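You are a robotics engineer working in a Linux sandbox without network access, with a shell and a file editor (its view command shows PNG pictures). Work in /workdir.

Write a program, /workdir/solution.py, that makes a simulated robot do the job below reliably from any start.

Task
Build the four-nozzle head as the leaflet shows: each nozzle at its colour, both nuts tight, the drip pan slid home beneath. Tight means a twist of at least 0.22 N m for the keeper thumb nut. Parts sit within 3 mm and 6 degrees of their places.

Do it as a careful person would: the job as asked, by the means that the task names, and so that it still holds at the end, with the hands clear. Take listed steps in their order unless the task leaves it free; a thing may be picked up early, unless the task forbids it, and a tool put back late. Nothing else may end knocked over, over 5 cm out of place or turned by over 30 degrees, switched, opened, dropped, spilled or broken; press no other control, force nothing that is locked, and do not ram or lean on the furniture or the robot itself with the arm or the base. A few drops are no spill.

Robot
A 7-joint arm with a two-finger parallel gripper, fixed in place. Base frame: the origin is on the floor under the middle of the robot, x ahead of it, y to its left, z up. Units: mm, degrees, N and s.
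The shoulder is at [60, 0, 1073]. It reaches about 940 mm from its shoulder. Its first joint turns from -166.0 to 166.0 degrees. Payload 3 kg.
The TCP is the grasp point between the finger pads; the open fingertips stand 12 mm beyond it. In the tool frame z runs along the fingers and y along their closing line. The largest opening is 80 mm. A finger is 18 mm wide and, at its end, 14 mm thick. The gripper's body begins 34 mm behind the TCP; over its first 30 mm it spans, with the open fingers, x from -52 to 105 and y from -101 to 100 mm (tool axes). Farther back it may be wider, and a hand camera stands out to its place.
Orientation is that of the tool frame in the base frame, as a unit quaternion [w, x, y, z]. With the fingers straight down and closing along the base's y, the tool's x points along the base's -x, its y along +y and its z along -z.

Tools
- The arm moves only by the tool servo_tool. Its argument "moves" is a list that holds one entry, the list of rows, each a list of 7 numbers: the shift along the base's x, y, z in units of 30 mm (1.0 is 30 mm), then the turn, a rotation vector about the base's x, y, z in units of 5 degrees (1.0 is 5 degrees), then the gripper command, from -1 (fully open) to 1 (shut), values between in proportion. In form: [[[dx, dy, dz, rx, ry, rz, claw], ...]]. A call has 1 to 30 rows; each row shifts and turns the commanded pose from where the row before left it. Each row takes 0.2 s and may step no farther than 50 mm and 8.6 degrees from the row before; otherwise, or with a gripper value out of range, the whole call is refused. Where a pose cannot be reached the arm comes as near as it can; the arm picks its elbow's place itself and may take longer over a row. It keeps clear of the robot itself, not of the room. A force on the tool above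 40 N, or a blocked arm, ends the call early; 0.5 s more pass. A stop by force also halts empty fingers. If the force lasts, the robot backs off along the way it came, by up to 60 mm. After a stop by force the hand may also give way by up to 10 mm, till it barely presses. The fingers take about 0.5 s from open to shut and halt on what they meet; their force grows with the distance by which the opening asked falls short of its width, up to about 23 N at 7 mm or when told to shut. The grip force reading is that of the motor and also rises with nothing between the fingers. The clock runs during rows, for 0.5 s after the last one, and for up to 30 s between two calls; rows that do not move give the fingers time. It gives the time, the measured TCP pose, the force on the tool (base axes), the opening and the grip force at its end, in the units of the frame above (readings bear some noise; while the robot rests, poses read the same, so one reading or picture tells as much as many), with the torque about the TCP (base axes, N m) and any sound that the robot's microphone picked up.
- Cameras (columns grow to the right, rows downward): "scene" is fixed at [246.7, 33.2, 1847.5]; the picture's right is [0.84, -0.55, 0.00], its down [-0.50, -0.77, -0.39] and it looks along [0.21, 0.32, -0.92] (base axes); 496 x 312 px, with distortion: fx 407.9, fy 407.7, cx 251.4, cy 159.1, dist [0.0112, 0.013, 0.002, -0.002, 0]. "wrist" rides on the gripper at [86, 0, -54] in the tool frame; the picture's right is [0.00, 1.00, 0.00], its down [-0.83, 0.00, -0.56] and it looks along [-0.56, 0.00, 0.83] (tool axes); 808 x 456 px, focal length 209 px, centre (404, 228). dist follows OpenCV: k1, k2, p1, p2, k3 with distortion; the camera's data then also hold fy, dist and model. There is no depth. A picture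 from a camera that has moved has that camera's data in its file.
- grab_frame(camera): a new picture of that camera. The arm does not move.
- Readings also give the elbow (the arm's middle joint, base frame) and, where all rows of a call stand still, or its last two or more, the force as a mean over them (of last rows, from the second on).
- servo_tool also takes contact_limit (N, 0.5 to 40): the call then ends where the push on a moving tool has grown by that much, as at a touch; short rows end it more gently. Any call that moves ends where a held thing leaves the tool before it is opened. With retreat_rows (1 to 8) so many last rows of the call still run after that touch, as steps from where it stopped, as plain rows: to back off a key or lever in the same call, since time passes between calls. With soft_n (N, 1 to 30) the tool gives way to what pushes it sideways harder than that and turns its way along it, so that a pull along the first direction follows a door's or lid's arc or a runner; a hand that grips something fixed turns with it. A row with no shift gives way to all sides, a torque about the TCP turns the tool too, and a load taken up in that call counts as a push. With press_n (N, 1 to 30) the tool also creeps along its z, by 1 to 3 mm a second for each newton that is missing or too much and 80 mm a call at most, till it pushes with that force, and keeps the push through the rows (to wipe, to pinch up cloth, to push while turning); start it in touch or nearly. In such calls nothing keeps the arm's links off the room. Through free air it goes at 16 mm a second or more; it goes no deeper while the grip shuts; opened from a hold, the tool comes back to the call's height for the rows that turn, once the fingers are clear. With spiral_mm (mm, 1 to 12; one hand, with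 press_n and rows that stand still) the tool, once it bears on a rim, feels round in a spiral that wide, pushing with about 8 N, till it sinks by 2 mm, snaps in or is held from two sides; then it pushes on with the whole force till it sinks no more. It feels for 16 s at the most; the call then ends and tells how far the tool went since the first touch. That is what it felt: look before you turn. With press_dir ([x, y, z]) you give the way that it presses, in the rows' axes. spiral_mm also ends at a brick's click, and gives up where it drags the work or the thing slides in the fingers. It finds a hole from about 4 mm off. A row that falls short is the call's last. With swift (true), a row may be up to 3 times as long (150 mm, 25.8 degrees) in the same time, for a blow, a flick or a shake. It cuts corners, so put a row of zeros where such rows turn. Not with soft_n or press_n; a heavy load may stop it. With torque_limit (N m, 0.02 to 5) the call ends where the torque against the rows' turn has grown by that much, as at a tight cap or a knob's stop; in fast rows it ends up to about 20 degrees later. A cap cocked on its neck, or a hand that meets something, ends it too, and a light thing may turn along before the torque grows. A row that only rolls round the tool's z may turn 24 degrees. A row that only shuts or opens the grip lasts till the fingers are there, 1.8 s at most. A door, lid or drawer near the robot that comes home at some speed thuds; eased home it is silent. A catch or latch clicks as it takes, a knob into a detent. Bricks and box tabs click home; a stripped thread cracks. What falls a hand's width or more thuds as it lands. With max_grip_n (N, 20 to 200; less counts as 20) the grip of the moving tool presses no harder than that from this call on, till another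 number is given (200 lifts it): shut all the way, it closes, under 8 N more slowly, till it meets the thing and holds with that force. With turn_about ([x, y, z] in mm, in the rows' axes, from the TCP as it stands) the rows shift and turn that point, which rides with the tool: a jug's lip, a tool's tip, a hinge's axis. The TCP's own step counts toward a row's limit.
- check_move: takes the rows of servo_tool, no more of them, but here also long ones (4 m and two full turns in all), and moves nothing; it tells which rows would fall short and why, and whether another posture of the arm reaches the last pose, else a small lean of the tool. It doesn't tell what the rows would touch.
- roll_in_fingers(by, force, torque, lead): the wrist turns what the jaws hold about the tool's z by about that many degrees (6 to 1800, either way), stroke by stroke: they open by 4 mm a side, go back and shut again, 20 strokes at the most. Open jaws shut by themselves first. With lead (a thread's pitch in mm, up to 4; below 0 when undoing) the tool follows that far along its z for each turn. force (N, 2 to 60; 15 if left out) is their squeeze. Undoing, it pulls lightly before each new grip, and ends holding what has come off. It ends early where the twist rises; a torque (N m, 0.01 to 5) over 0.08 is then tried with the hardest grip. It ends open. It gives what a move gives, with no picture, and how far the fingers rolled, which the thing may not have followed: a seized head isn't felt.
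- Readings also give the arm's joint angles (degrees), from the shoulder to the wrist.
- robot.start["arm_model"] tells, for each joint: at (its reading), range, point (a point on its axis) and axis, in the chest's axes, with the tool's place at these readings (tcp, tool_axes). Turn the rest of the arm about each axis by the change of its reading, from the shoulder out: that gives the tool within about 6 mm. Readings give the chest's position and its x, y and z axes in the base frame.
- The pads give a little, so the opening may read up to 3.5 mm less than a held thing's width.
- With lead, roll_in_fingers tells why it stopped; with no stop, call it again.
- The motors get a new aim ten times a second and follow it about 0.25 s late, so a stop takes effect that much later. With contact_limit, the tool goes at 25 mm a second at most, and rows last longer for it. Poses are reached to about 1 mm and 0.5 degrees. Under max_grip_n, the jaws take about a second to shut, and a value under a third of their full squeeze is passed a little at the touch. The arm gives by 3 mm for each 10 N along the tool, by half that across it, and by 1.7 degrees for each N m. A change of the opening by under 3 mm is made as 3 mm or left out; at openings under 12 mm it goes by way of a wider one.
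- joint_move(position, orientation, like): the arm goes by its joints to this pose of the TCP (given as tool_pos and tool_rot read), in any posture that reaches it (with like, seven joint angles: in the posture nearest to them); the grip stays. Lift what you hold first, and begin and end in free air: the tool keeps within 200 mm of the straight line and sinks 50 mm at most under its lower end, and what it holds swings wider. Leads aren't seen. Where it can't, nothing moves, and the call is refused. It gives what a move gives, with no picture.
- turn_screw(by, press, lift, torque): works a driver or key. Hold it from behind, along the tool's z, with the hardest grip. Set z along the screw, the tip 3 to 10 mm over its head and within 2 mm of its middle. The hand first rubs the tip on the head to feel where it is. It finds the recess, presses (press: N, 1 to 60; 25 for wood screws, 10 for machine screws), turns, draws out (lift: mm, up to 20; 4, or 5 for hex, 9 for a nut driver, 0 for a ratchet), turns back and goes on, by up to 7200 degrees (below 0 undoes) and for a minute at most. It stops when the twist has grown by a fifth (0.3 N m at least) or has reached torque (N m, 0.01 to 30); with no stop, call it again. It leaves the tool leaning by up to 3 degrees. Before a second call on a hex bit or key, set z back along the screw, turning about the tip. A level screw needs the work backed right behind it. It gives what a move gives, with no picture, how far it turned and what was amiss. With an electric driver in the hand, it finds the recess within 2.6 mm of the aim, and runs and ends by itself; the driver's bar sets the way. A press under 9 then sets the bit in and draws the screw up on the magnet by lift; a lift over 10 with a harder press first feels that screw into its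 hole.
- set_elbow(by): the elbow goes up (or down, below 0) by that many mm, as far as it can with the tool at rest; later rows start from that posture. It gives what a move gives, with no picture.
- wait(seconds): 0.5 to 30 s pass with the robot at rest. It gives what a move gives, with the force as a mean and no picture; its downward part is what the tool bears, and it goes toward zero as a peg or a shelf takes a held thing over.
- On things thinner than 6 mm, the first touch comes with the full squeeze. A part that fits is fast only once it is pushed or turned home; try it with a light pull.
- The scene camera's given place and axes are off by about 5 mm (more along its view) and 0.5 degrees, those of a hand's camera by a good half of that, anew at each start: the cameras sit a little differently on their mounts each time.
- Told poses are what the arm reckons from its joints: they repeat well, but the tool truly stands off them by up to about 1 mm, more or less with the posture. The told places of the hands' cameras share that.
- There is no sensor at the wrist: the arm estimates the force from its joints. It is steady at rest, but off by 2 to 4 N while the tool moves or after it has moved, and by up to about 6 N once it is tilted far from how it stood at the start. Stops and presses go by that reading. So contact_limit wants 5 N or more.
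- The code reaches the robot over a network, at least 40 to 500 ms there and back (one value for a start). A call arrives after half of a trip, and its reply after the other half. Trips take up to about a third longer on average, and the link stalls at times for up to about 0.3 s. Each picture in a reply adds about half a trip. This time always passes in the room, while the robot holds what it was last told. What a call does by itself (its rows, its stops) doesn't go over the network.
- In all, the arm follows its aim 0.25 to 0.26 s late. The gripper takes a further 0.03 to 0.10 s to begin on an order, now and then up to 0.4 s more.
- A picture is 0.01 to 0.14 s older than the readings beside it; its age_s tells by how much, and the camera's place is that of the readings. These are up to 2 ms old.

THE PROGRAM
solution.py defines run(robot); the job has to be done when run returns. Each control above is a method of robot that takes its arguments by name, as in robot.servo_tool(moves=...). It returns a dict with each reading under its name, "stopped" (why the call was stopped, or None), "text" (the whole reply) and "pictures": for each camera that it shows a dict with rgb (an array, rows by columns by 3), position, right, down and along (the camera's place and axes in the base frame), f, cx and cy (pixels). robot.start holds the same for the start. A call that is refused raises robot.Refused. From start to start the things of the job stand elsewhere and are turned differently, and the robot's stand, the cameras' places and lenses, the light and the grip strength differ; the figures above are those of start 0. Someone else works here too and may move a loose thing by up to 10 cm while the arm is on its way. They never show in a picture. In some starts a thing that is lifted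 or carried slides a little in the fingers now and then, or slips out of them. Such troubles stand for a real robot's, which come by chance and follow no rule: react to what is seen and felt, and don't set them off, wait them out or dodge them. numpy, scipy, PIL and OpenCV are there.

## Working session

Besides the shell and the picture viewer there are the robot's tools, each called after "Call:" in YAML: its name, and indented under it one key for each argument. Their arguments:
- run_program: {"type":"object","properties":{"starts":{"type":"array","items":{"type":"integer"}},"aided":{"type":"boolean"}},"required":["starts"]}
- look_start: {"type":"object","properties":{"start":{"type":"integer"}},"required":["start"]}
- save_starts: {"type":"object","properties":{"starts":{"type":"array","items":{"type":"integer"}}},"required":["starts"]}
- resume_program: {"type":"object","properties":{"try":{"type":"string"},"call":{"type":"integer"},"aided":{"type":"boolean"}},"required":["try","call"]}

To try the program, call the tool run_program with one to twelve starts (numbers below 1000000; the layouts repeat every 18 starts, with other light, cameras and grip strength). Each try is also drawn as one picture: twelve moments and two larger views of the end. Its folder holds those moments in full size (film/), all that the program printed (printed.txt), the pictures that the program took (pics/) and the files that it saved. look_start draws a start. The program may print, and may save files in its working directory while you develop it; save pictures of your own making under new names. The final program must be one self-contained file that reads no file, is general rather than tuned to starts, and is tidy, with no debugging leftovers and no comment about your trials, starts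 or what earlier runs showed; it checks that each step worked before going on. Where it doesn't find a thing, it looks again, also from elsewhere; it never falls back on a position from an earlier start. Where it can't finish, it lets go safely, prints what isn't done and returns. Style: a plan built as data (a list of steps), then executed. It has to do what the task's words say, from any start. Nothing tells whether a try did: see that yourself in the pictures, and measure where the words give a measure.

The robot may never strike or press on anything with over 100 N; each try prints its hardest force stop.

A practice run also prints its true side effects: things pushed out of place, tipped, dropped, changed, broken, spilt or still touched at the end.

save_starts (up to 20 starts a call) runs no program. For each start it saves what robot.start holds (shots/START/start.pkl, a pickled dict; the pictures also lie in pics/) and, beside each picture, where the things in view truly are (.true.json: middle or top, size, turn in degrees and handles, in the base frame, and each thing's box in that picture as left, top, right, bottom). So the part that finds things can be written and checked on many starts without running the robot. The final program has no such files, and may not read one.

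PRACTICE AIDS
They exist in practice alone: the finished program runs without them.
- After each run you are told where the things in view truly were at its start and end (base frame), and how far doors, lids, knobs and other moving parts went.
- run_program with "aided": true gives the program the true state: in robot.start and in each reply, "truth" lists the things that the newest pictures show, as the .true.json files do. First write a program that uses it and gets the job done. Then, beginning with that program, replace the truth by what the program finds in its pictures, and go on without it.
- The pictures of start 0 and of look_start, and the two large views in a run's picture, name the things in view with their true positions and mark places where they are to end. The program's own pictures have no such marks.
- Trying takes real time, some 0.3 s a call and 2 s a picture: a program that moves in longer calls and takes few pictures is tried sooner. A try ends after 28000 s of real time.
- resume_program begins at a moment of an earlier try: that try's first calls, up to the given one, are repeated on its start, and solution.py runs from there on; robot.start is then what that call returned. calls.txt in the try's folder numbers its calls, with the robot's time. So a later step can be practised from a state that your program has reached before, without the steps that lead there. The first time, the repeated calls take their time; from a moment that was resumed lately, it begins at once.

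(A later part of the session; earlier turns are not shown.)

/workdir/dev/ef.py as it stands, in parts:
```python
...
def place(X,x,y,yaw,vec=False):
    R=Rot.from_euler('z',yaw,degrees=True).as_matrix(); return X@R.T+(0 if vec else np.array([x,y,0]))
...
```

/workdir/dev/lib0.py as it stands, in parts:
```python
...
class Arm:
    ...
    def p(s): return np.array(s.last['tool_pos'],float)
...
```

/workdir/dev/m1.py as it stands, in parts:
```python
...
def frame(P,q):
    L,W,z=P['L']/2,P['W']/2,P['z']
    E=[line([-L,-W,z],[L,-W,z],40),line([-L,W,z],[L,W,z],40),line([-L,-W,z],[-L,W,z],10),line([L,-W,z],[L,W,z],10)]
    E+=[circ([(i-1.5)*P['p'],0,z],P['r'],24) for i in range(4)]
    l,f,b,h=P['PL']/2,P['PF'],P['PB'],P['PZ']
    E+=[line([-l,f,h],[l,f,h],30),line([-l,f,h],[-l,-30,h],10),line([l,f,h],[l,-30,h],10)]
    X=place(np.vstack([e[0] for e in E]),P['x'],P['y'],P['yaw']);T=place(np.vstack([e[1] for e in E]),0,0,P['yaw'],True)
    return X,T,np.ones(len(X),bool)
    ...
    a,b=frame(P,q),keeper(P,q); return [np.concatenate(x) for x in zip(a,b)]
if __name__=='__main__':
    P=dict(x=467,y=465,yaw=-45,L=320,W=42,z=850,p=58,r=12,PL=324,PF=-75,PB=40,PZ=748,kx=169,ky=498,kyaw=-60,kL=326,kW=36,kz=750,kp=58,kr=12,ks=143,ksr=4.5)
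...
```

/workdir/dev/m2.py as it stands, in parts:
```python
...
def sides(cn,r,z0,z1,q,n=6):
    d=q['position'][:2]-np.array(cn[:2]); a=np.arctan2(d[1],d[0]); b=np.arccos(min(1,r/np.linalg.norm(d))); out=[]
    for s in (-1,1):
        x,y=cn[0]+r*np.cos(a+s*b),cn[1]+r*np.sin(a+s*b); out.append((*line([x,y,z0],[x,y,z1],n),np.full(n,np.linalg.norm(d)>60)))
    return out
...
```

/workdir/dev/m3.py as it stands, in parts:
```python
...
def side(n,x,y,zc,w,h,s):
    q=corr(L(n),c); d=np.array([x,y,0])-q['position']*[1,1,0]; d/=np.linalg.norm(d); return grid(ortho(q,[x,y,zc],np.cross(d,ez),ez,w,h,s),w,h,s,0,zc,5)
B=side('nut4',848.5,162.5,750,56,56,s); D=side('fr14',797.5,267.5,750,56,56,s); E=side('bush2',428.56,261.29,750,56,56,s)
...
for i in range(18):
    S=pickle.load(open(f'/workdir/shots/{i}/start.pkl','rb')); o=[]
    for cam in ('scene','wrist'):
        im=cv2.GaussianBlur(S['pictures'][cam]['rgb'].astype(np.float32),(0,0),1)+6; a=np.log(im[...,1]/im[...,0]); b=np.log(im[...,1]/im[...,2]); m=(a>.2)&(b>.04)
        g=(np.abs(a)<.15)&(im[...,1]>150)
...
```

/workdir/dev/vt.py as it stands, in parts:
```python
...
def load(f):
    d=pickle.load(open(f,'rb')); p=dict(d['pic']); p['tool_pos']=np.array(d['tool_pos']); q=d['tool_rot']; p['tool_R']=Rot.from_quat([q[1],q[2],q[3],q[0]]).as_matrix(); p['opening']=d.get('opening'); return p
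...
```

View /workdir/tmp/a.png

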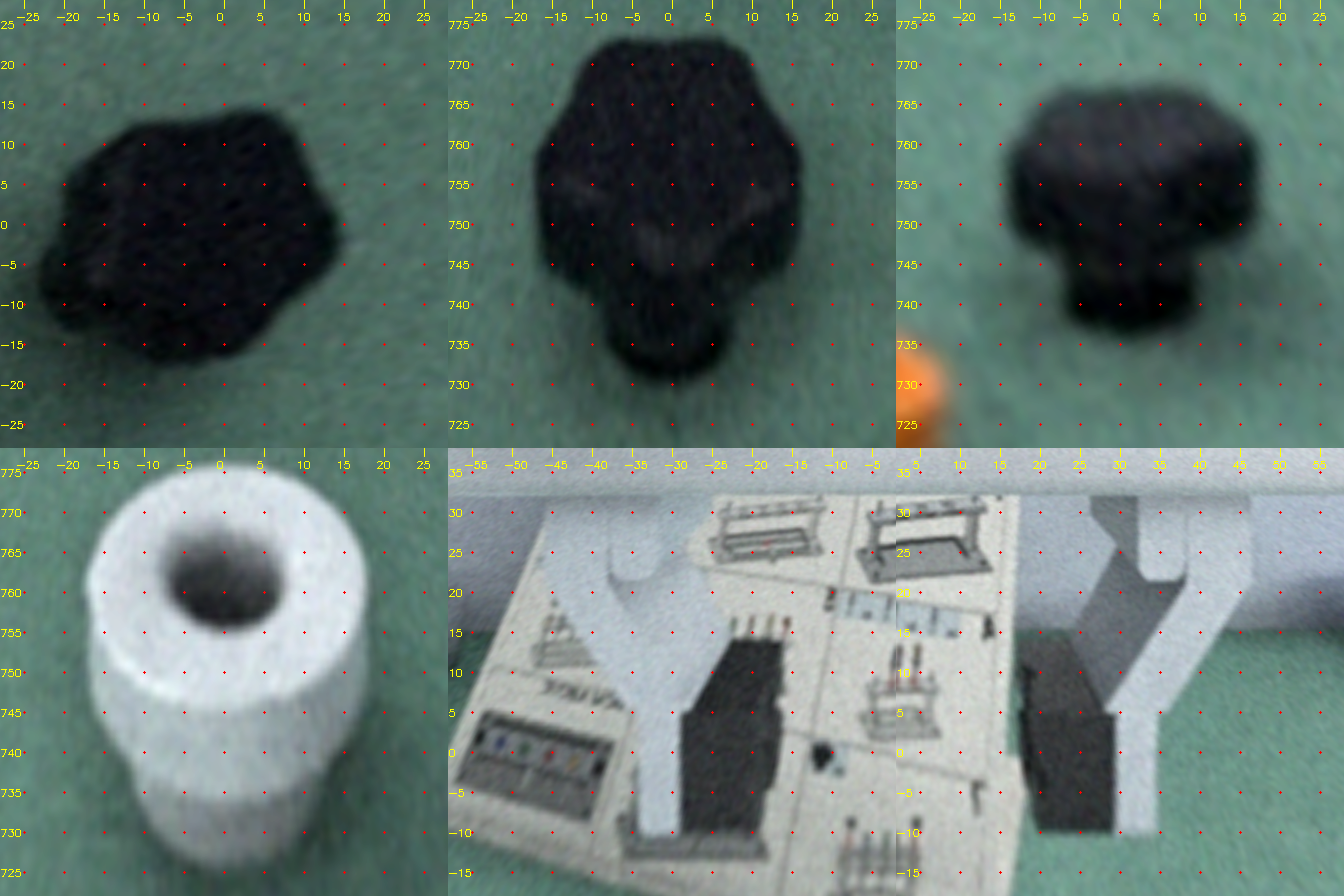

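```bash
mkdir -p /workdir/src; cd /workdir; python3 - <<'E'
import pickle,numpy as np
from scipy.spatial.transform import Rotation as Rot
A=[];B=[]
for i in range(18):
    S=pickle.load(open(f'shots/{i}/start.pkl','rb')); p=S['pictures']['wrist']; R=np.array(S['arm_model']['tool_axes']).T
    A.append(R.T@(p['position']-S['tool_pos'])); B.append(R.T@p['along'])
print(np.mean(A,0),np.std(A,0),np.mean(B,0),np.degrees(np.arctan2(-np.mean(B,0)[0],np.mean(B,0)[2])))
E
cat > src/a_geometry.py <<'E'
"""Builds the four-nozzle head: pan, bushes, nozzles, spacers, keeper bar, thumb nuts.

The hand camera finds every part by matching a model of its edges to the pictures. Each move is
checked against a model of the bench before it is made, and each step is checked once it is done.
Units are mm, degrees and N. A pose is a 4 x 4 matrix in the base frame.
"""
import itertools
from collections import namedtuple

import cv2
import numpy as np
from scipy.spatial.transform import Rotation

# ---------------------------------------------------------------- geometry

TABLE = 740.0
UP = np.array([0.0, 0.0, 1.0])


def turn(axis, degrees):
    return Rotation.from_euler(axis, degrees, degrees=True).as_matrix()


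def pose(position=(0, 0, 0), rotation=np.eye(3)):
    T = np.eye(4)
    T[:3, :3], T[:3, 3] = rotation, position
    return T


def flat(x, y, yaw=0.0, z=TABLE):
    return pose((x, y, z), turn("z", yaw))


def inverse(T):
    return pose(-T[:3, :3].T @ T[:3, 3], T[:3, :3].T)


def apply(T, points):
    return np.asarray(points, float) @ T[:3, :3].T + T[:3, 3]


def shifted(T, offset):
    return pose(T[:3, 3] + offset, T[:3, :3])


def nudged(T, step, pivot):
    """T moved by step: a shift, then a rotation vector in degrees about the pivot."""
    R = Rotation.from_rotvec(step[3:], degrees=True).as_matrix()
    return pose(R @ (T[:3, 3] - pivot) + pivot + step[:3], R @ T[:3, :3])


def unit(v):
    return v / (np.linalg.norm(v, axis=-1, keepdims=True) + 1e-12)


def bearing(v):
    return float(np.degrees(np.arctan2(v[1], v[0])))


def towards(degrees):
    return np.array([np.cos(np.radians(degrees)), np.sin(np.radians(degrees)), 0.0])


def angle(a, b):
    return float(np.degrees(np.arccos(np.clip(unit(a) @ unit(b), -1, 1))))


def wrapped(degrees):
    return (degrees + 180.0) % 360.0 - 180.0


def apart(a, b):
    """The horizontal distance between two points."""
    return float(np.hypot(a[0] - b[0], a[1] - b[1]))


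class Block:
    """A box, or the upright cylinder in it, placed by the pose of its middle."""

    def __init__(self, T, half, is_round=False):
        self.T, self.half, self.is_round = T, np.asarray(half, float), is_round

    def placed(self, T):
        return Block(T @ self.T, self.half, self.is_round)

    def distance(self, points):
        local = (points - self.T[:3, 3]) @ self.T[:3, :3]
        q = np.abs(local) - self.half
        if self.is_round:
            q = np.stack([np.hypot(local[..., 0], local[..., 1]) - self.half[0], q[..., 2]], -1)
        return np.linalg.norm(np.maximum(q, 0), axis=-1) + np.minimum(q.max(-1), 0)

    def hides(self, points, eye, grow):
        """Which of the points lie behind the box, grown by so much, as seen from the eye."""
        back = inverse(self.T)
        start = apply(back, eye)
        way = apply(back, points) - start + 1e-9
        a, b = (-self.half - grow - start) / way, (self.half + grow - start) / way
        enter, leave = np.minimum(a, b).max(-1), np.maximum(a, b).min(-1)
        return (enter < leave) & (enter < 1) & (leave > 0)

    def skin(self, spacing=np.inf):
        """Points over the surface; without a spacing, just enough to span its outline."""
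        ticks = [np.linspace(-h, h, 2 + int(2 * h / spacing)) for h in self.half]
        if self.is_round:
            around = np.linspace(0, 2 * np.pi, 16, endpoint=False)
            local = [(self.half[0] * np.cos(a), self.half[0] * np.sin(a), z)
                     for a in around for z in ticks[2]]
        else:
            local = np.array(list(itertools.product(*ticks)))
            local = local[(np.abs(local) >= self.half - 1e-6).any(1)]
        return apply(self.T, local)


def box(x, y, z):
    """A block from its spans; a single number spans that far to both sides."""
    spans = np.array([(-s, s) if np.isscalar(s) else s for s in (x, y, z)], float)
    return Block(pose(spans.mean(1)), np.abs(spans[:, 1] - spans[:, 0]) / 2)


def post(radius, z, x=0.0):
    return Block(pose((x, 0, np.mean(z))), (radius, radius, (z[1] - z[0]) / 2), True)


def line(a, b, spacing=6.0):
    """Points along an edge, with their tangents."""
    a, b = np.array(a, float), np.array(b, float)
    n = max(3, int(np.linalg.norm(b - a) / spacing))
    return a + ((np.arange(n) + 0.5) / n)[:, None] * (b - a), np.tile(unit(b - a), (n, 1))


def ring(radius, z, x=0.0, n=24):
    a = np.linspace(0, 2 * np.pi, n, endpoint=False)
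    points = np.c_[x + radius * np.cos(a), radius * np.sin(a), np.full(n, z)]
    return points, unit(np.roll(points, -1, 0) - np.roll(points, 1, 0))


def rectangle(x, y, z):
    y0, y1 = (-y, y) if np.isscalar(y) else y
    corners = [(-x, y0, z), (x, y0, z), (x, y1, z), (-x, y1, z)]
    return [line(corners[i - 1], corners[i]) for i in range(4)]


def joined(edges):
    return tuple(np.vstack(column) for column in zip(*edges))


class Shape:
    """A thing made of blocks, with the edges by which it is recognised."""

    def __init__(self, blocks, edges=(), colour="grey"):
        self.blocks, self.colour = blocks, colour
        self.fixed_edges = joined(edges) if edges else None
        self.skin = np.vstack([block.skin(14) for block in blocks])
        self.middle = (self.skin.min(0) + self.skin.max(0)) / 2

    def edges(self, eye):
        """The edge points and tangents that an eye, given in the shape's own frame, can see."""
        points, tangents = self.fixed_edges
        seen = ~np.any([b.hides(points, eye, -1.0) for b in self.blocks], 0)
        return points[seen], tangents[seen]

    def hulls(self):
        """Groups of points whose convex hulls make up the shape."""
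        return [block.skin() for block in self.blocks]


class Turned(Shape):
    """A round thing given by its profile of (z, radius, depth of five lobes), and its bore."""

    def __init__(self, profile, colour, bore=None):
        self.profile = np.array([(*p, 0.0)[:3] for p in profile], float)
        self.profile[:, 0] += 1e-3 * np.arange(len(profile))
        self.bore = bore
        self.sections = [(a, b) for a, b in zip(self.profile, self.profile[1:]) if b[0] - a[0] > 0.1]
        super().__init__([post(max(a[1], b[1]), (a[0], b[0])) for a, b in self.sections], (), colour)

    def radius(self, z, around):
        heights, radii, lobes = self.profile.T
        return (np.interp(z, heights, radii)
                - np.interp(z, heights, lobes) * (1 - np.cos(5 * around)) / 2)

    def section(self, z, n=40):
        return ring(self.radius(z, np.linspace(0, 2 * np.pi, n, endpoint=False)), z, n=n)

    def contains(self, points):
        x, y, z = np.moveaxis(points, -1, 0)
        return ((np.hypot(x, y) < self.radius(z, np.arctan2(y, x)) - 0.12)
                & (z > self.profile[0, 0] + 0.1) & (z < self.profile[-1, 0] - 0.1))

    def edges(self, eye):
        """The outline as seen from the eye, and the mouth of the bore."""
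        edges = [self.section(z) for z in self.profile[:, 0]]
        if np.hypot(eye[0], eye[1]) > 1.5 * self.profile[:, 1].max():
            for a, b in self.sections:
                if b[0] - a[0] > 3:
                    ends = [self.section(z, 120)[0] for z in (a[0], b[0])]
                    sideways = [np.cross(unit((e - eye)[:, :] * (1, 1, 0)), eye)[:, 2] for e in ends]
                    for pick in (np.argmin, np.argmax):
                        edges.append(line(*(e[pick(s)] for e, s in zip(ends, sideways)), 2.5))
        points, tangents = joined(edges)
        steps = np.r_[0.5:4:0.5, 4:20:1.0, 20:130:3.0]
        sight = points[:, None] + np.r_[-steps, steps][:, None] * unit(eye - points)[:, None]
        outline = ~self.contains(sight).any(1)
        edges = [(points[outline], tangents[outline])]
        if self.bore:
            edges += [ring(self.bore, z, n=20) for z, side in
                      ((self.profile[0, 0], -1), (self.profile[-1, 0], 1))
                      if side * unit(eye - (0, 0, z))[2] > 0.25]
        return joined(edges)

    def hulls(self):
        return [np.vstack([self.section(a[0], 20)[0], self.section(b[0], 20)[0]])
                for a, b in self.sections]


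# ---------------------------------------------------------------- the parts and the hand

HOLES = (-90.0, -30.0, 30.0, 90.0)
STUDS = (-145.0, 145.0)
PLATE_TOP, BRIDGE_TOP, STUD_TOP = 10.0, 110.0, 145.0
CAP_COLOURS = ("red", "yellow", "green", "blue")
CADDY_TOP, CADDY_PITCH = 80.0, 50.0

FRAME = Shape(
    [box(165, (-78, 45.5), (0, PLATE_TOP)), box(165, 22, (98, BRIDGE_TOP)),
     box(128, (31, 37), (PLATE_TOP, 18))]
    + [box((122 * s, 128 * s), (-38, 31), (PLATE_TOP, 18)) for s in (-1, 1)]
    + [post(10, (PLATE_TOP, 98), x) for x in STUDS] + [post(4, (BRIDGE_TOP, STUD_TOP), x) for x in STUDS],
    rectangle(164.9, 22.1, BRIDGE_TOP) + rectangle(164.5, (-77.9, 45.4), 9.1)
    + [ring(12.15, BRIDGE_TOP, x) for x in HOLES])
KEEPER = Shape(
    [box(163, 18, (0, 10))],
    rectangle(162.9, 18.15, 10) + [ring(11, 10, x) for x in HOLES] + [ring(4.3, 10, x, 12) for x in STUDS])
PAN = Shape(
    [box(120, 28, (0, 18)), box(6, (-64, -28), (0, 22))],
    rectangle(119.8, 28, 17.8) + rectangle(6.15, (-63.7, -29), 21.6)[0::1])
CADDY = Shape(
    [box(102, 22, (66, CADDY_TOP)), box(108, 40, (0, 3))]
    + [box((92 * s, 102 * s), 22, (3, 66)) for s in (-1, 1)],
    rectangle(101.8, 21.8, CADDY_TOP) + rectangle(107.5, 40.2, 3))
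LEAFLET = Shape(
    [box(211, (0, 304), (-3, 0)).placed(pose(rotation=turn("x", 60.6))), box(211, (0, 193), (0, 3)),
     box(211, (145, 193), (0, 130))],
    [line(a, b, 14) for a, b in itertools.pairwise(
        [(-211, 0, 1), (211, 0, 1), (211, 149.5, 265), (-211, 149.5, 265), (-211, 0, 1)])], "paper")
BUSH = Turned([(0, 11.6), (14, 11.6), (14, 17.1), (24, 17.1)], "grey", bore=7.4)
SPACER = Turned([(0, 11.1), (15, 11.1)], "orange", bore=4.2)
NUT = Turned([(0, 8), (12, 8), (12, 17, 3), (23, 17, 3), (24, 16, 3)], "black")
NOZZLE_PROFILE = [(-72, 4), (-50, 4), (-44, 6), (0, 6), (0, 14), (4, 14), (4, 8.5), (19, 8.5),
                  (19, 9.6), (53, 9.6), (56, 7)]
NOZZLES = {colour: Turned(NOZZLE_PROFILE, colour) for colour in CAP_COLOURS}

SHOULDER = np.array([60.0, 0.0, 1073.0])
FINGERTIP = 12.0
CAMERA = pose((86.3, 0, -54.0), turn("y", -34.1) @ turn("z", 90))
PALM = [box(22, 101, (-50, -34)), box(31, 101, (-100, -50)), box((-52, -28), 18, (-86, -46)),
        box((30, 78), 6, (-100, -66)), box(13, 13, (-24, 3)).placed(CAMERA),
        post(45, (-160, -100)), box(40, (-90, 0), (-142, -100)), box(12, (40, 106), (-120, -90)),
        post(60, (-265, -160))]


def fingers(opening):
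    y = opening / 2
    return [box(9, (s * (y + a), s * (y + b)), z) for s in (-1, 1)
            for a, b, z in ((0, 14.5, (-5, FINGERTIP)), (8, 20, (-13, -5)), (12, 26.5, (-34, -13)))]


class Thing:
    """Something on the bench. It is loose until it has been built into the head."""

    def __init__(self, shape, T, loose=True):
        self.shape, self.T, self.loose = shape, T, loose

    @property
    def middle(self):
        return apply(self.T, self.shape.middle)

    @property
    def blocks(self):
        return [block.placed(self.T) for block in self.shape.blocks]


E
cat > src/b_vision.py <<'E'
# ---------------------------------------------------------------- pictures

MAT_TINT = np.array([0.26, 0.11])


class View:
    """One picture with the place of its camera; mount corrects where the hand camera sits."""

    def __init__(self, picture, opening=None, mount=np.eye(4)):
        self.focal = np.array([picture["f"], picture.get("fy", picture["f"])])
        self.centre = np.array([picture["cx"], picture["cy"]], float)
        rgb = np.asarray(picture["rgb"])
        if picture.get("dist") is not None:
            lens = np.array([[self.focal[0], 0, self.centre[0]], [0, self.focal[1], self.centre[1]], [0, 0, 1]])
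            rgb = cv2.undistort(rgb, lens, np.asarray(picture["dist"], float))
        self.image = cv2.GaussianBlur(rgb.astype(np.float32), (0, 0), 0.7)
        self.size = rgb.shape[:2]
        axes = np.array([picture["right"], picture["down"], picture["along"]], float).T
        self.told = pose(picture["position"], Rotation.from_matrix(axes).as_matrix())
        self.on_hand = opening is not None
        self.tool = self.told @ inverse(CAMERA)
        self.hand = [b.placed(self.tool) for b in PALM[:2] + fingers(opening)] if self.on_hand else []
        self.remount(mount)
        self.open = ~self.paint([b.skin() for b in self.hand], 4)
        self.colours = self.sort_colours()

    def remount(self, mount):
        self.T = self.told @ mount if self.on_hand else self.told
        self.eye = self.T[:3, 3]

    def sort_colours(self):
        """Masks of the bench's colours, with the white balance and the brightness taken from the mat."""
        smooth = cv2.GaussianBlur(self.image, (0, 0), 0.6) + 6
        red, green, blue = np.moveaxis(np.log(smooth), -1, 0)
        a, b = green - red, green - blue
        greenish = self.open & (a > 0.2) & (a < 0.45) & (b > -0.03) & (b < 0.2)
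        if greenish.sum() > 300:
            a, b = a - np.median(a[greenish]) + MAT_TINT[0], b - np.median(b[greenish]) + MAT_TINT[1]
        light = green - np.median(green[greenish if greenish.sum() > 300 else self.open])
        black = light < -0.85
        mat = (np.hypot(a - MAT_TINT[0] - 0.02, b - MAT_TINT[1] - 0.01) < 0.145) & ~black
        dull = (np.abs(a) < 0.25) & (np.abs(b) < 0.3)
        return {"mat": mat,
                "grey": dull & ~mat & (light > -0.45),
                "paper": (a < 0.07) & (a > -0.12) & (b > 0.045) & (b < 0.25) & (light > -0.6),
                "black": black & (np.abs(a) < 0.45) & (b < 0.35) & (b > -0.55),
                "orange": (a < -0.3) & (b > 0.4) & (b > -0.6 * a),
                "red": (a < -0.45) & (b < 0.35) & (b > -0.45),
                "yellow": (a > -0.3) & (a < 0.08) & (b > 0.5),
                "green": (a > 0.55) & (b > 0.27),
                "blue": (b < -0.4) & (a > 0.15)}

    def project(self, points):
        local = (np.asarray(points, float) - self.eye) @ self.T[:3, :3]
        return self.centre + self.focal * local[..., :2] / np.maximum(local[..., 2:], 1.0)

    def rays(self, pixels):
        xy = (np.asarray(pixels, float) - self.centre) / self.focal
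        return np.concatenate([xy, np.ones_like(xy[..., :1])], -1) @ self.T[:3, :3].T

    def on_level(self, pixels, z):
        rays = self.rays(pixels)
        return self.eye + rays * (z - self.eye[2]) / np.minimum(rays[..., 2:], -1e-3)

    def shows(self, points, blocks=()):
        """Which points are in the picture and behind neither the hand nor the blocks."""
        u, v = np.moveaxis(self.project(points), -1, 0)
        seen = (u > 4) & (u < self.size[1] - 5) & (v > 4) & (v < self.size[0] - 5)
        for block in self.hand:
            seen &= ~block.hides(points, self.eye, 0.7)
        for block in blocks:
            seen &= ~block.hides(points, self.eye, -0.3)
        return seen

    def paint(self, hulls, grow=0):
        """The mask that groups of points cover with their convex hulls."""
        mask = np.zeros(self.size, np.uint8)
        for points in hulls:
            ahead = (points - self.eye) @ self.T[:3, 2] > 5
            if ahead.sum() > 2:
                pixels = np.clip(self.project(points[ahead]), -8000, 8000)
                cv2.fillConvexPoly(mask, cv2.convexHull(np.round(pixels * 8).astype(np.int32)), 1, shift=3)
        if grow:
            mask = cv2.dilate(mask, cv2.getStructuringElement(cv2.MORPH_ELLIPSE, (2 * grow + 1,) * 2))
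        return mask > 0

    def silhouette(self, things, grow=0):
        return self.paint([apply(t.T, hull) for t in things for hull in t.shape.hulls()], grow)

    def sample(self, image, pixels):
        pixels = np.clip(pixels, -9999, 9999).astype(np.float32)
        return cv2.remap(image, pixels[..., 0], pixels[..., 1], cv2.INTER_LINEAR)

    def edges_of(self, shape, T, blocks=()):
        """The points of a shape's edges that show, and the edges' normals in the picture."""
        points, tangents = shape.edges(apply(inverse(T), self.eye))
        points, tangents = apply(T, points), tangents @ T[:3, :3].T
        seen = self.shows(points, blocks)
        points = points[seen]
        along = unit(self.project(points + 0.3 * tangents[seen]) - self.project(points))
        return points, along[:, ::-1] * (-1, 1)

    def match(self, points, normals, reach):
        """How far along its normal each point lies from a picture edge; NaN where there is none."""
        steps = np.arange(-reach - 0.75, reach + 0.76, 0.25)
        across = self.project(points)[:, None] + steps[:, None] * normals[:, None]
        along = (normals[:, ::-1] * (1, -1))[:, None]
        profile = sum(self.sample(self.image, across + k * along) for k in (-1, 0, 1)) / 3
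        slope = cv2.GaussianBlur(np.linalg.norm(profile[:, 4:] - profile[:, :-4], axis=2), (7, 1), 1.5,
                                 borderType=cv2.BORDER_REPLICATE)
        before, here, after = slope[:, :-2], slope[:, 1:-1], slope[:, 2:]
        offsets = steps[3:-3] + 0.125 * (before - after) / np.minimum(before - 2 * here + after, -1e-6)
        peaks = (here >= before) & (here > after) & (here > 5)
        worth = np.where(peaks, np.sqrt(here) * np.exp(-0.5 * (steps[3:-3] / reach) ** 2), 0)
        best = (np.arange(len(points)), worth.argmax(1))
        return np.where(peaks[best], offsets[best], np.nan)

    def sensitivity(self, points, normals):
        """Pixels along the normals for each mm that the points move."""
        local = (points - self.eye) @ self.T[:3, :3]
        scaled = normals * self.focal / local[:, 2:]
        return np.c_[scaled, -(scaled * local[:, :2]).sum(1) / local[:, 2]] @ self.T[:3, :3].T


Fit = namedtuple("Fit", "T support count")
ON_TABLE = (30, 30, 0.5, 0, 0, 30)
FREE = (10, 10, 10, 15, 15, 15)


def robust_step(rows, errors, spread, offset, scale):
    """Least squares that ignores stray matches, with a prior of this spread about the offset."""
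    free = spread > 0
    prior = np.diag(1 / spread[free] ** 2)
    rows, step = rows[:, free], np.zeros(len(spread))
    for width in (3 * scale, 2 * scale, scale, scale, scale):
        weights = 1 / (1 + ((errors - rows @ step[free]) / width) ** 2) ** 2 / (2.5 * scale) ** 2
        step[free] = np.linalg.solve(rows.T @ (rows * weights[:, None]) + prior,
                                     rows.T @ (errors * weights) - prior @ offset[free])
    return step


def fit(shape, T, views, spread=ON_TABLE, blocks=(), reaches=(5, 3, 2, 1.5), mount=None):
    """Moves a pose till the shape's edges lie on those of the pictures.

    spread says how far it may go, along and about the base's axes. Given a mount, the hand
    camera's seat is adjusted too, in place. support is the share of the edges that then match.
    """
    spread = np.r_[spread, [5, 5, 5, 0.6, 0.6, 0.6] if mount is not None else []].astype(float)
    offset = np.zeros(len(spread))
    for reach in (*reaches, None):
        pivot, rows, errors = apply(T, shape.middle), [], []
        for view in views:
            points, normals = view.edges_of(shape, T, blocks)
            if len(points):
                pull = view.sensitivity(points, normals)
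                columns = [pull, np.radians(np.cross(points - pivot, pull))]
                if mount is not None:
                    columns += [-pull @ view.T[:3, :3],
                                -np.radians(np.cross(points - view.eye, pull)) @ view.T[:3, :3]]
                rows.append(np.hstack(columns))
                errors.append(view.match(points, normals, reach or 1.5))
        if not rows:
            return Fit(T, 0.0, 0)
        rows, errors = np.vstack(rows), np.concatenate(errors)
        found = np.isfinite(errors)
        if reach is None:
            return Fit(T, float(np.mean(np.abs(np.where(found, errors, 9)) < 0.7)), len(errors))
        step = robust_step(rows[found], errors[found], spread, offset, max(0.6, reach / 3))
        offset += step
        T = nudged(T, step[:6], pivot)
        if mount is not None:
            mount[:] = mount @ nudged(np.eye(4), step[6:], np.zeros(3))
            for view in views:
                view.remount(mount)


CELL = 4.0


def template(layer, yaw):
    """A layer of (blocks, sign) seen from above at this yaw, with unit weight for each sign."""
    ticks = np.arange(-62, 63) * CELL
    points = np.stack([*np.meshgrid(ticks, ticks), np.zeros((125, 125))], -1) @ turn("z", yaw)
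    distance = np.min([b.distance(points * (1, 1, 0) + b.T[2, 3] * UP) for b in layer[0]], 0)
    inside, around = distance < -2, (distance > 5) & (distance < 22)
    return (inside / inside.sum() - layer[1] * around / around.sum()).astype(np.float32)


def search(layers, views, middle, yaws, colour, known=(), count=4):
    """The likeliest places of a big thing, found by sliding its plan over the levelled pictures.

    Each layer is (height, blocks, weight of the clear margin that should surround them).
    """
    ticks = np.arange(-190, 191) * CELL
    grid = np.stack([*np.meshgrid(ticks + middle[0], ticks + middle[1]), np.zeros((381, 381))], -1)
    evidence = []
    for view in views:
        votes = (view.colours[colour] if colour else ~view.colours["mat"]) * 2.0 - 1
        usable = view.open & ~view.silhouette(known, 2)
        evidence.append(np.dstack([votes * usable, usable, 0 * usable]).astype(np.float32))
    plans = []
    for height, _, _ in layers:
        points = grid + (TABLE + height) * UP
        total = sum(view.sample(e, view.project(points)) for view, e in zip(views, evidence))
        plans.append(total[..., 0] / np.maximum(total[..., 1], 1))
    scores = np.array([sum(cv2.filter2D(plan, -1, template(layer[1:], yaw), borderType=cv2.BORDER_CONSTANT)
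                           for plan, layer in zip(plans, layers)) for yaw in yaws])
    best, places = scores.max(0), []
    for _ in range(count):
        i, j = np.unravel_index(best.argmax(), best.shape)
        places.append(flat(*grid[i, j, :2], yaws[scores[:, i, j].argmax()]))
        best[np.hypot(*np.moveaxis(grid[..., :2] - grid[i, j, :2], -1, 0)) < 30] = -np.inf
    return places


def blobs(mask, least=6):
    """The pixels of each patch of a mask."""
    n, labels, stats, _ = cv2.connectedComponentsWithStats(mask.astype(np.uint8))
    for k in range(1, n):
        x, y, w, h, area = stats[k]
        if area >= least:
            yield np.argwhere(labels[y:y + h, x:x + w] == k)[:, ::-1] + (x, y)


E
cat > dev/t1.py <<'E'
import pickle,json,time
exec(open('/workdir/src/a_geometry.py').read()+open('/workdir/src/b_vision.py').read())
PAL=dict(mat=(60,110,60),grey=(200,200,200),paper=(140,200,230),black=(120,0,120),orange=(0,128,255),red=(0,0,255),yellow=(0,255,255),green=(0,255,0),blue=(255,0,0))
def classes(v):
    im=np.zeros(v.size+(3,),np.uint8)
    for k,c in PAL.items(): im[v.colours[k]]=c
    im[~v.open]//=3
    return im
def overlay(v,things,sc=1,blocks=()):
    im=cv2.resize(np.clip(v.image[:,:,::-1],0,255).astype(np.uint8),None,fx=sc,fy=sc,interpolation=cv2.INTER_CUBIC)
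    for t in things:
        X,n=v.edges_of(t.shape,t.T,blocks)
        for u,w in (v.project(X)+.5)*sc-.5: cv2.circle(im,(int(round(u)),int(round(w))),1 if sc>1.5 else 0,(0,0,255),-1)
    return im
if __name__=='__main__':
    ims=[]
    for i in (0,6,11):
        S=pickle.load(open(f'/workdir/shots/{i}/start.pkl','rb'))
        a,b=View(S['pictures']['scene']),View(S['pictures']['wrist'],80)
        ims.append(np.hstack([cv2.resize(classes(a),(725,456),interpolation=0),classes(b)]))
    cv2.imwrite('/workdir/tmp/a.png',np.vstack(ims))
E
python3 dev/t1.py
```

```text
[ 8.61543617e+01 -4.65122222e-02 -5.40175278e+01] [0.35047821 0.34413367 0.16262524] [-5.62447069e-01  2.92511667e-04  8.26842649e-01] 34.2248968780347
```

View /workdir/tmp/a.png

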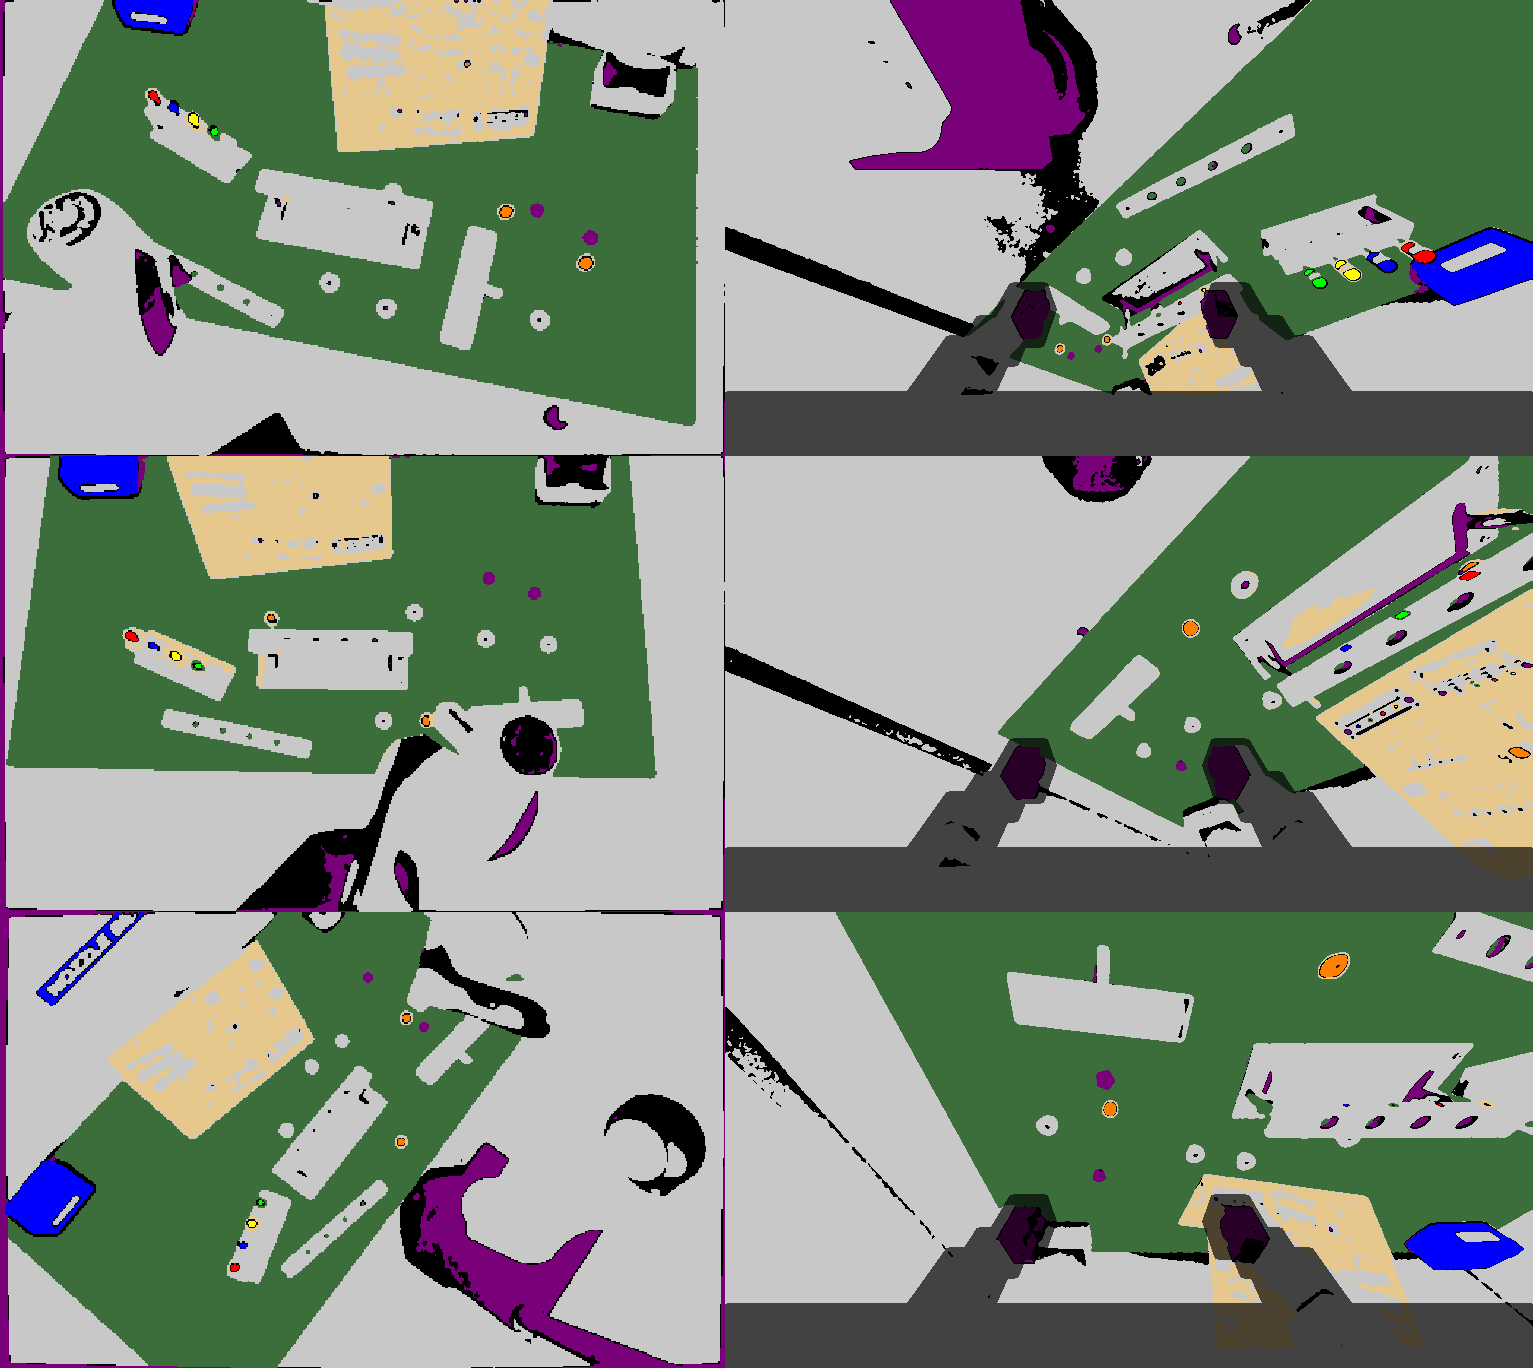

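```bash
cd /workdir; ls; ls src dev tmp runs | head -100; wc -l src/* dev/*.py; nproc; free -g
```

```text
dev
pics
runs
shots
solution.py
src
start0
tmp
dev:
e1.py
e2.py
e3.py
e4.py
e5.py
e6.py
ef.py
lib0.py
m1.py
m2.py
m3.py
t1.py
vt.py

runs:
002_start1
003_start0
004_start0
005_start0
006_start0
007_start0
007_start1
007_start12
007_start3
007_start4
007_start9
008_start0

src:
a_geometry.py
b_vision.py

tmp:
P0.pkl
a.png
b.png
bp.py
m0.png
m1.png
mont.py
show.py
tr.py
  283 src/a_geometry.py
  224 src/b_vision.py
   17 dev/e1.py
   33 dev/e2.py
   27 dev/e3.py
   38 dev/e4.py
   23 dev/e5.py
   30 dev/e6.py
   55 dev/ef.py
   52 dev/lib0.py
   25 dev/m1.py
   45 dev/m2.py
   31 dev/m3.py
   21 dev/t1.py
   19 dev/vt.py
  923 total
2
               total        used        free      shared  buff/cache   available
Mem:               3           0           3           0           0           3
Swap:              0           0           0
```

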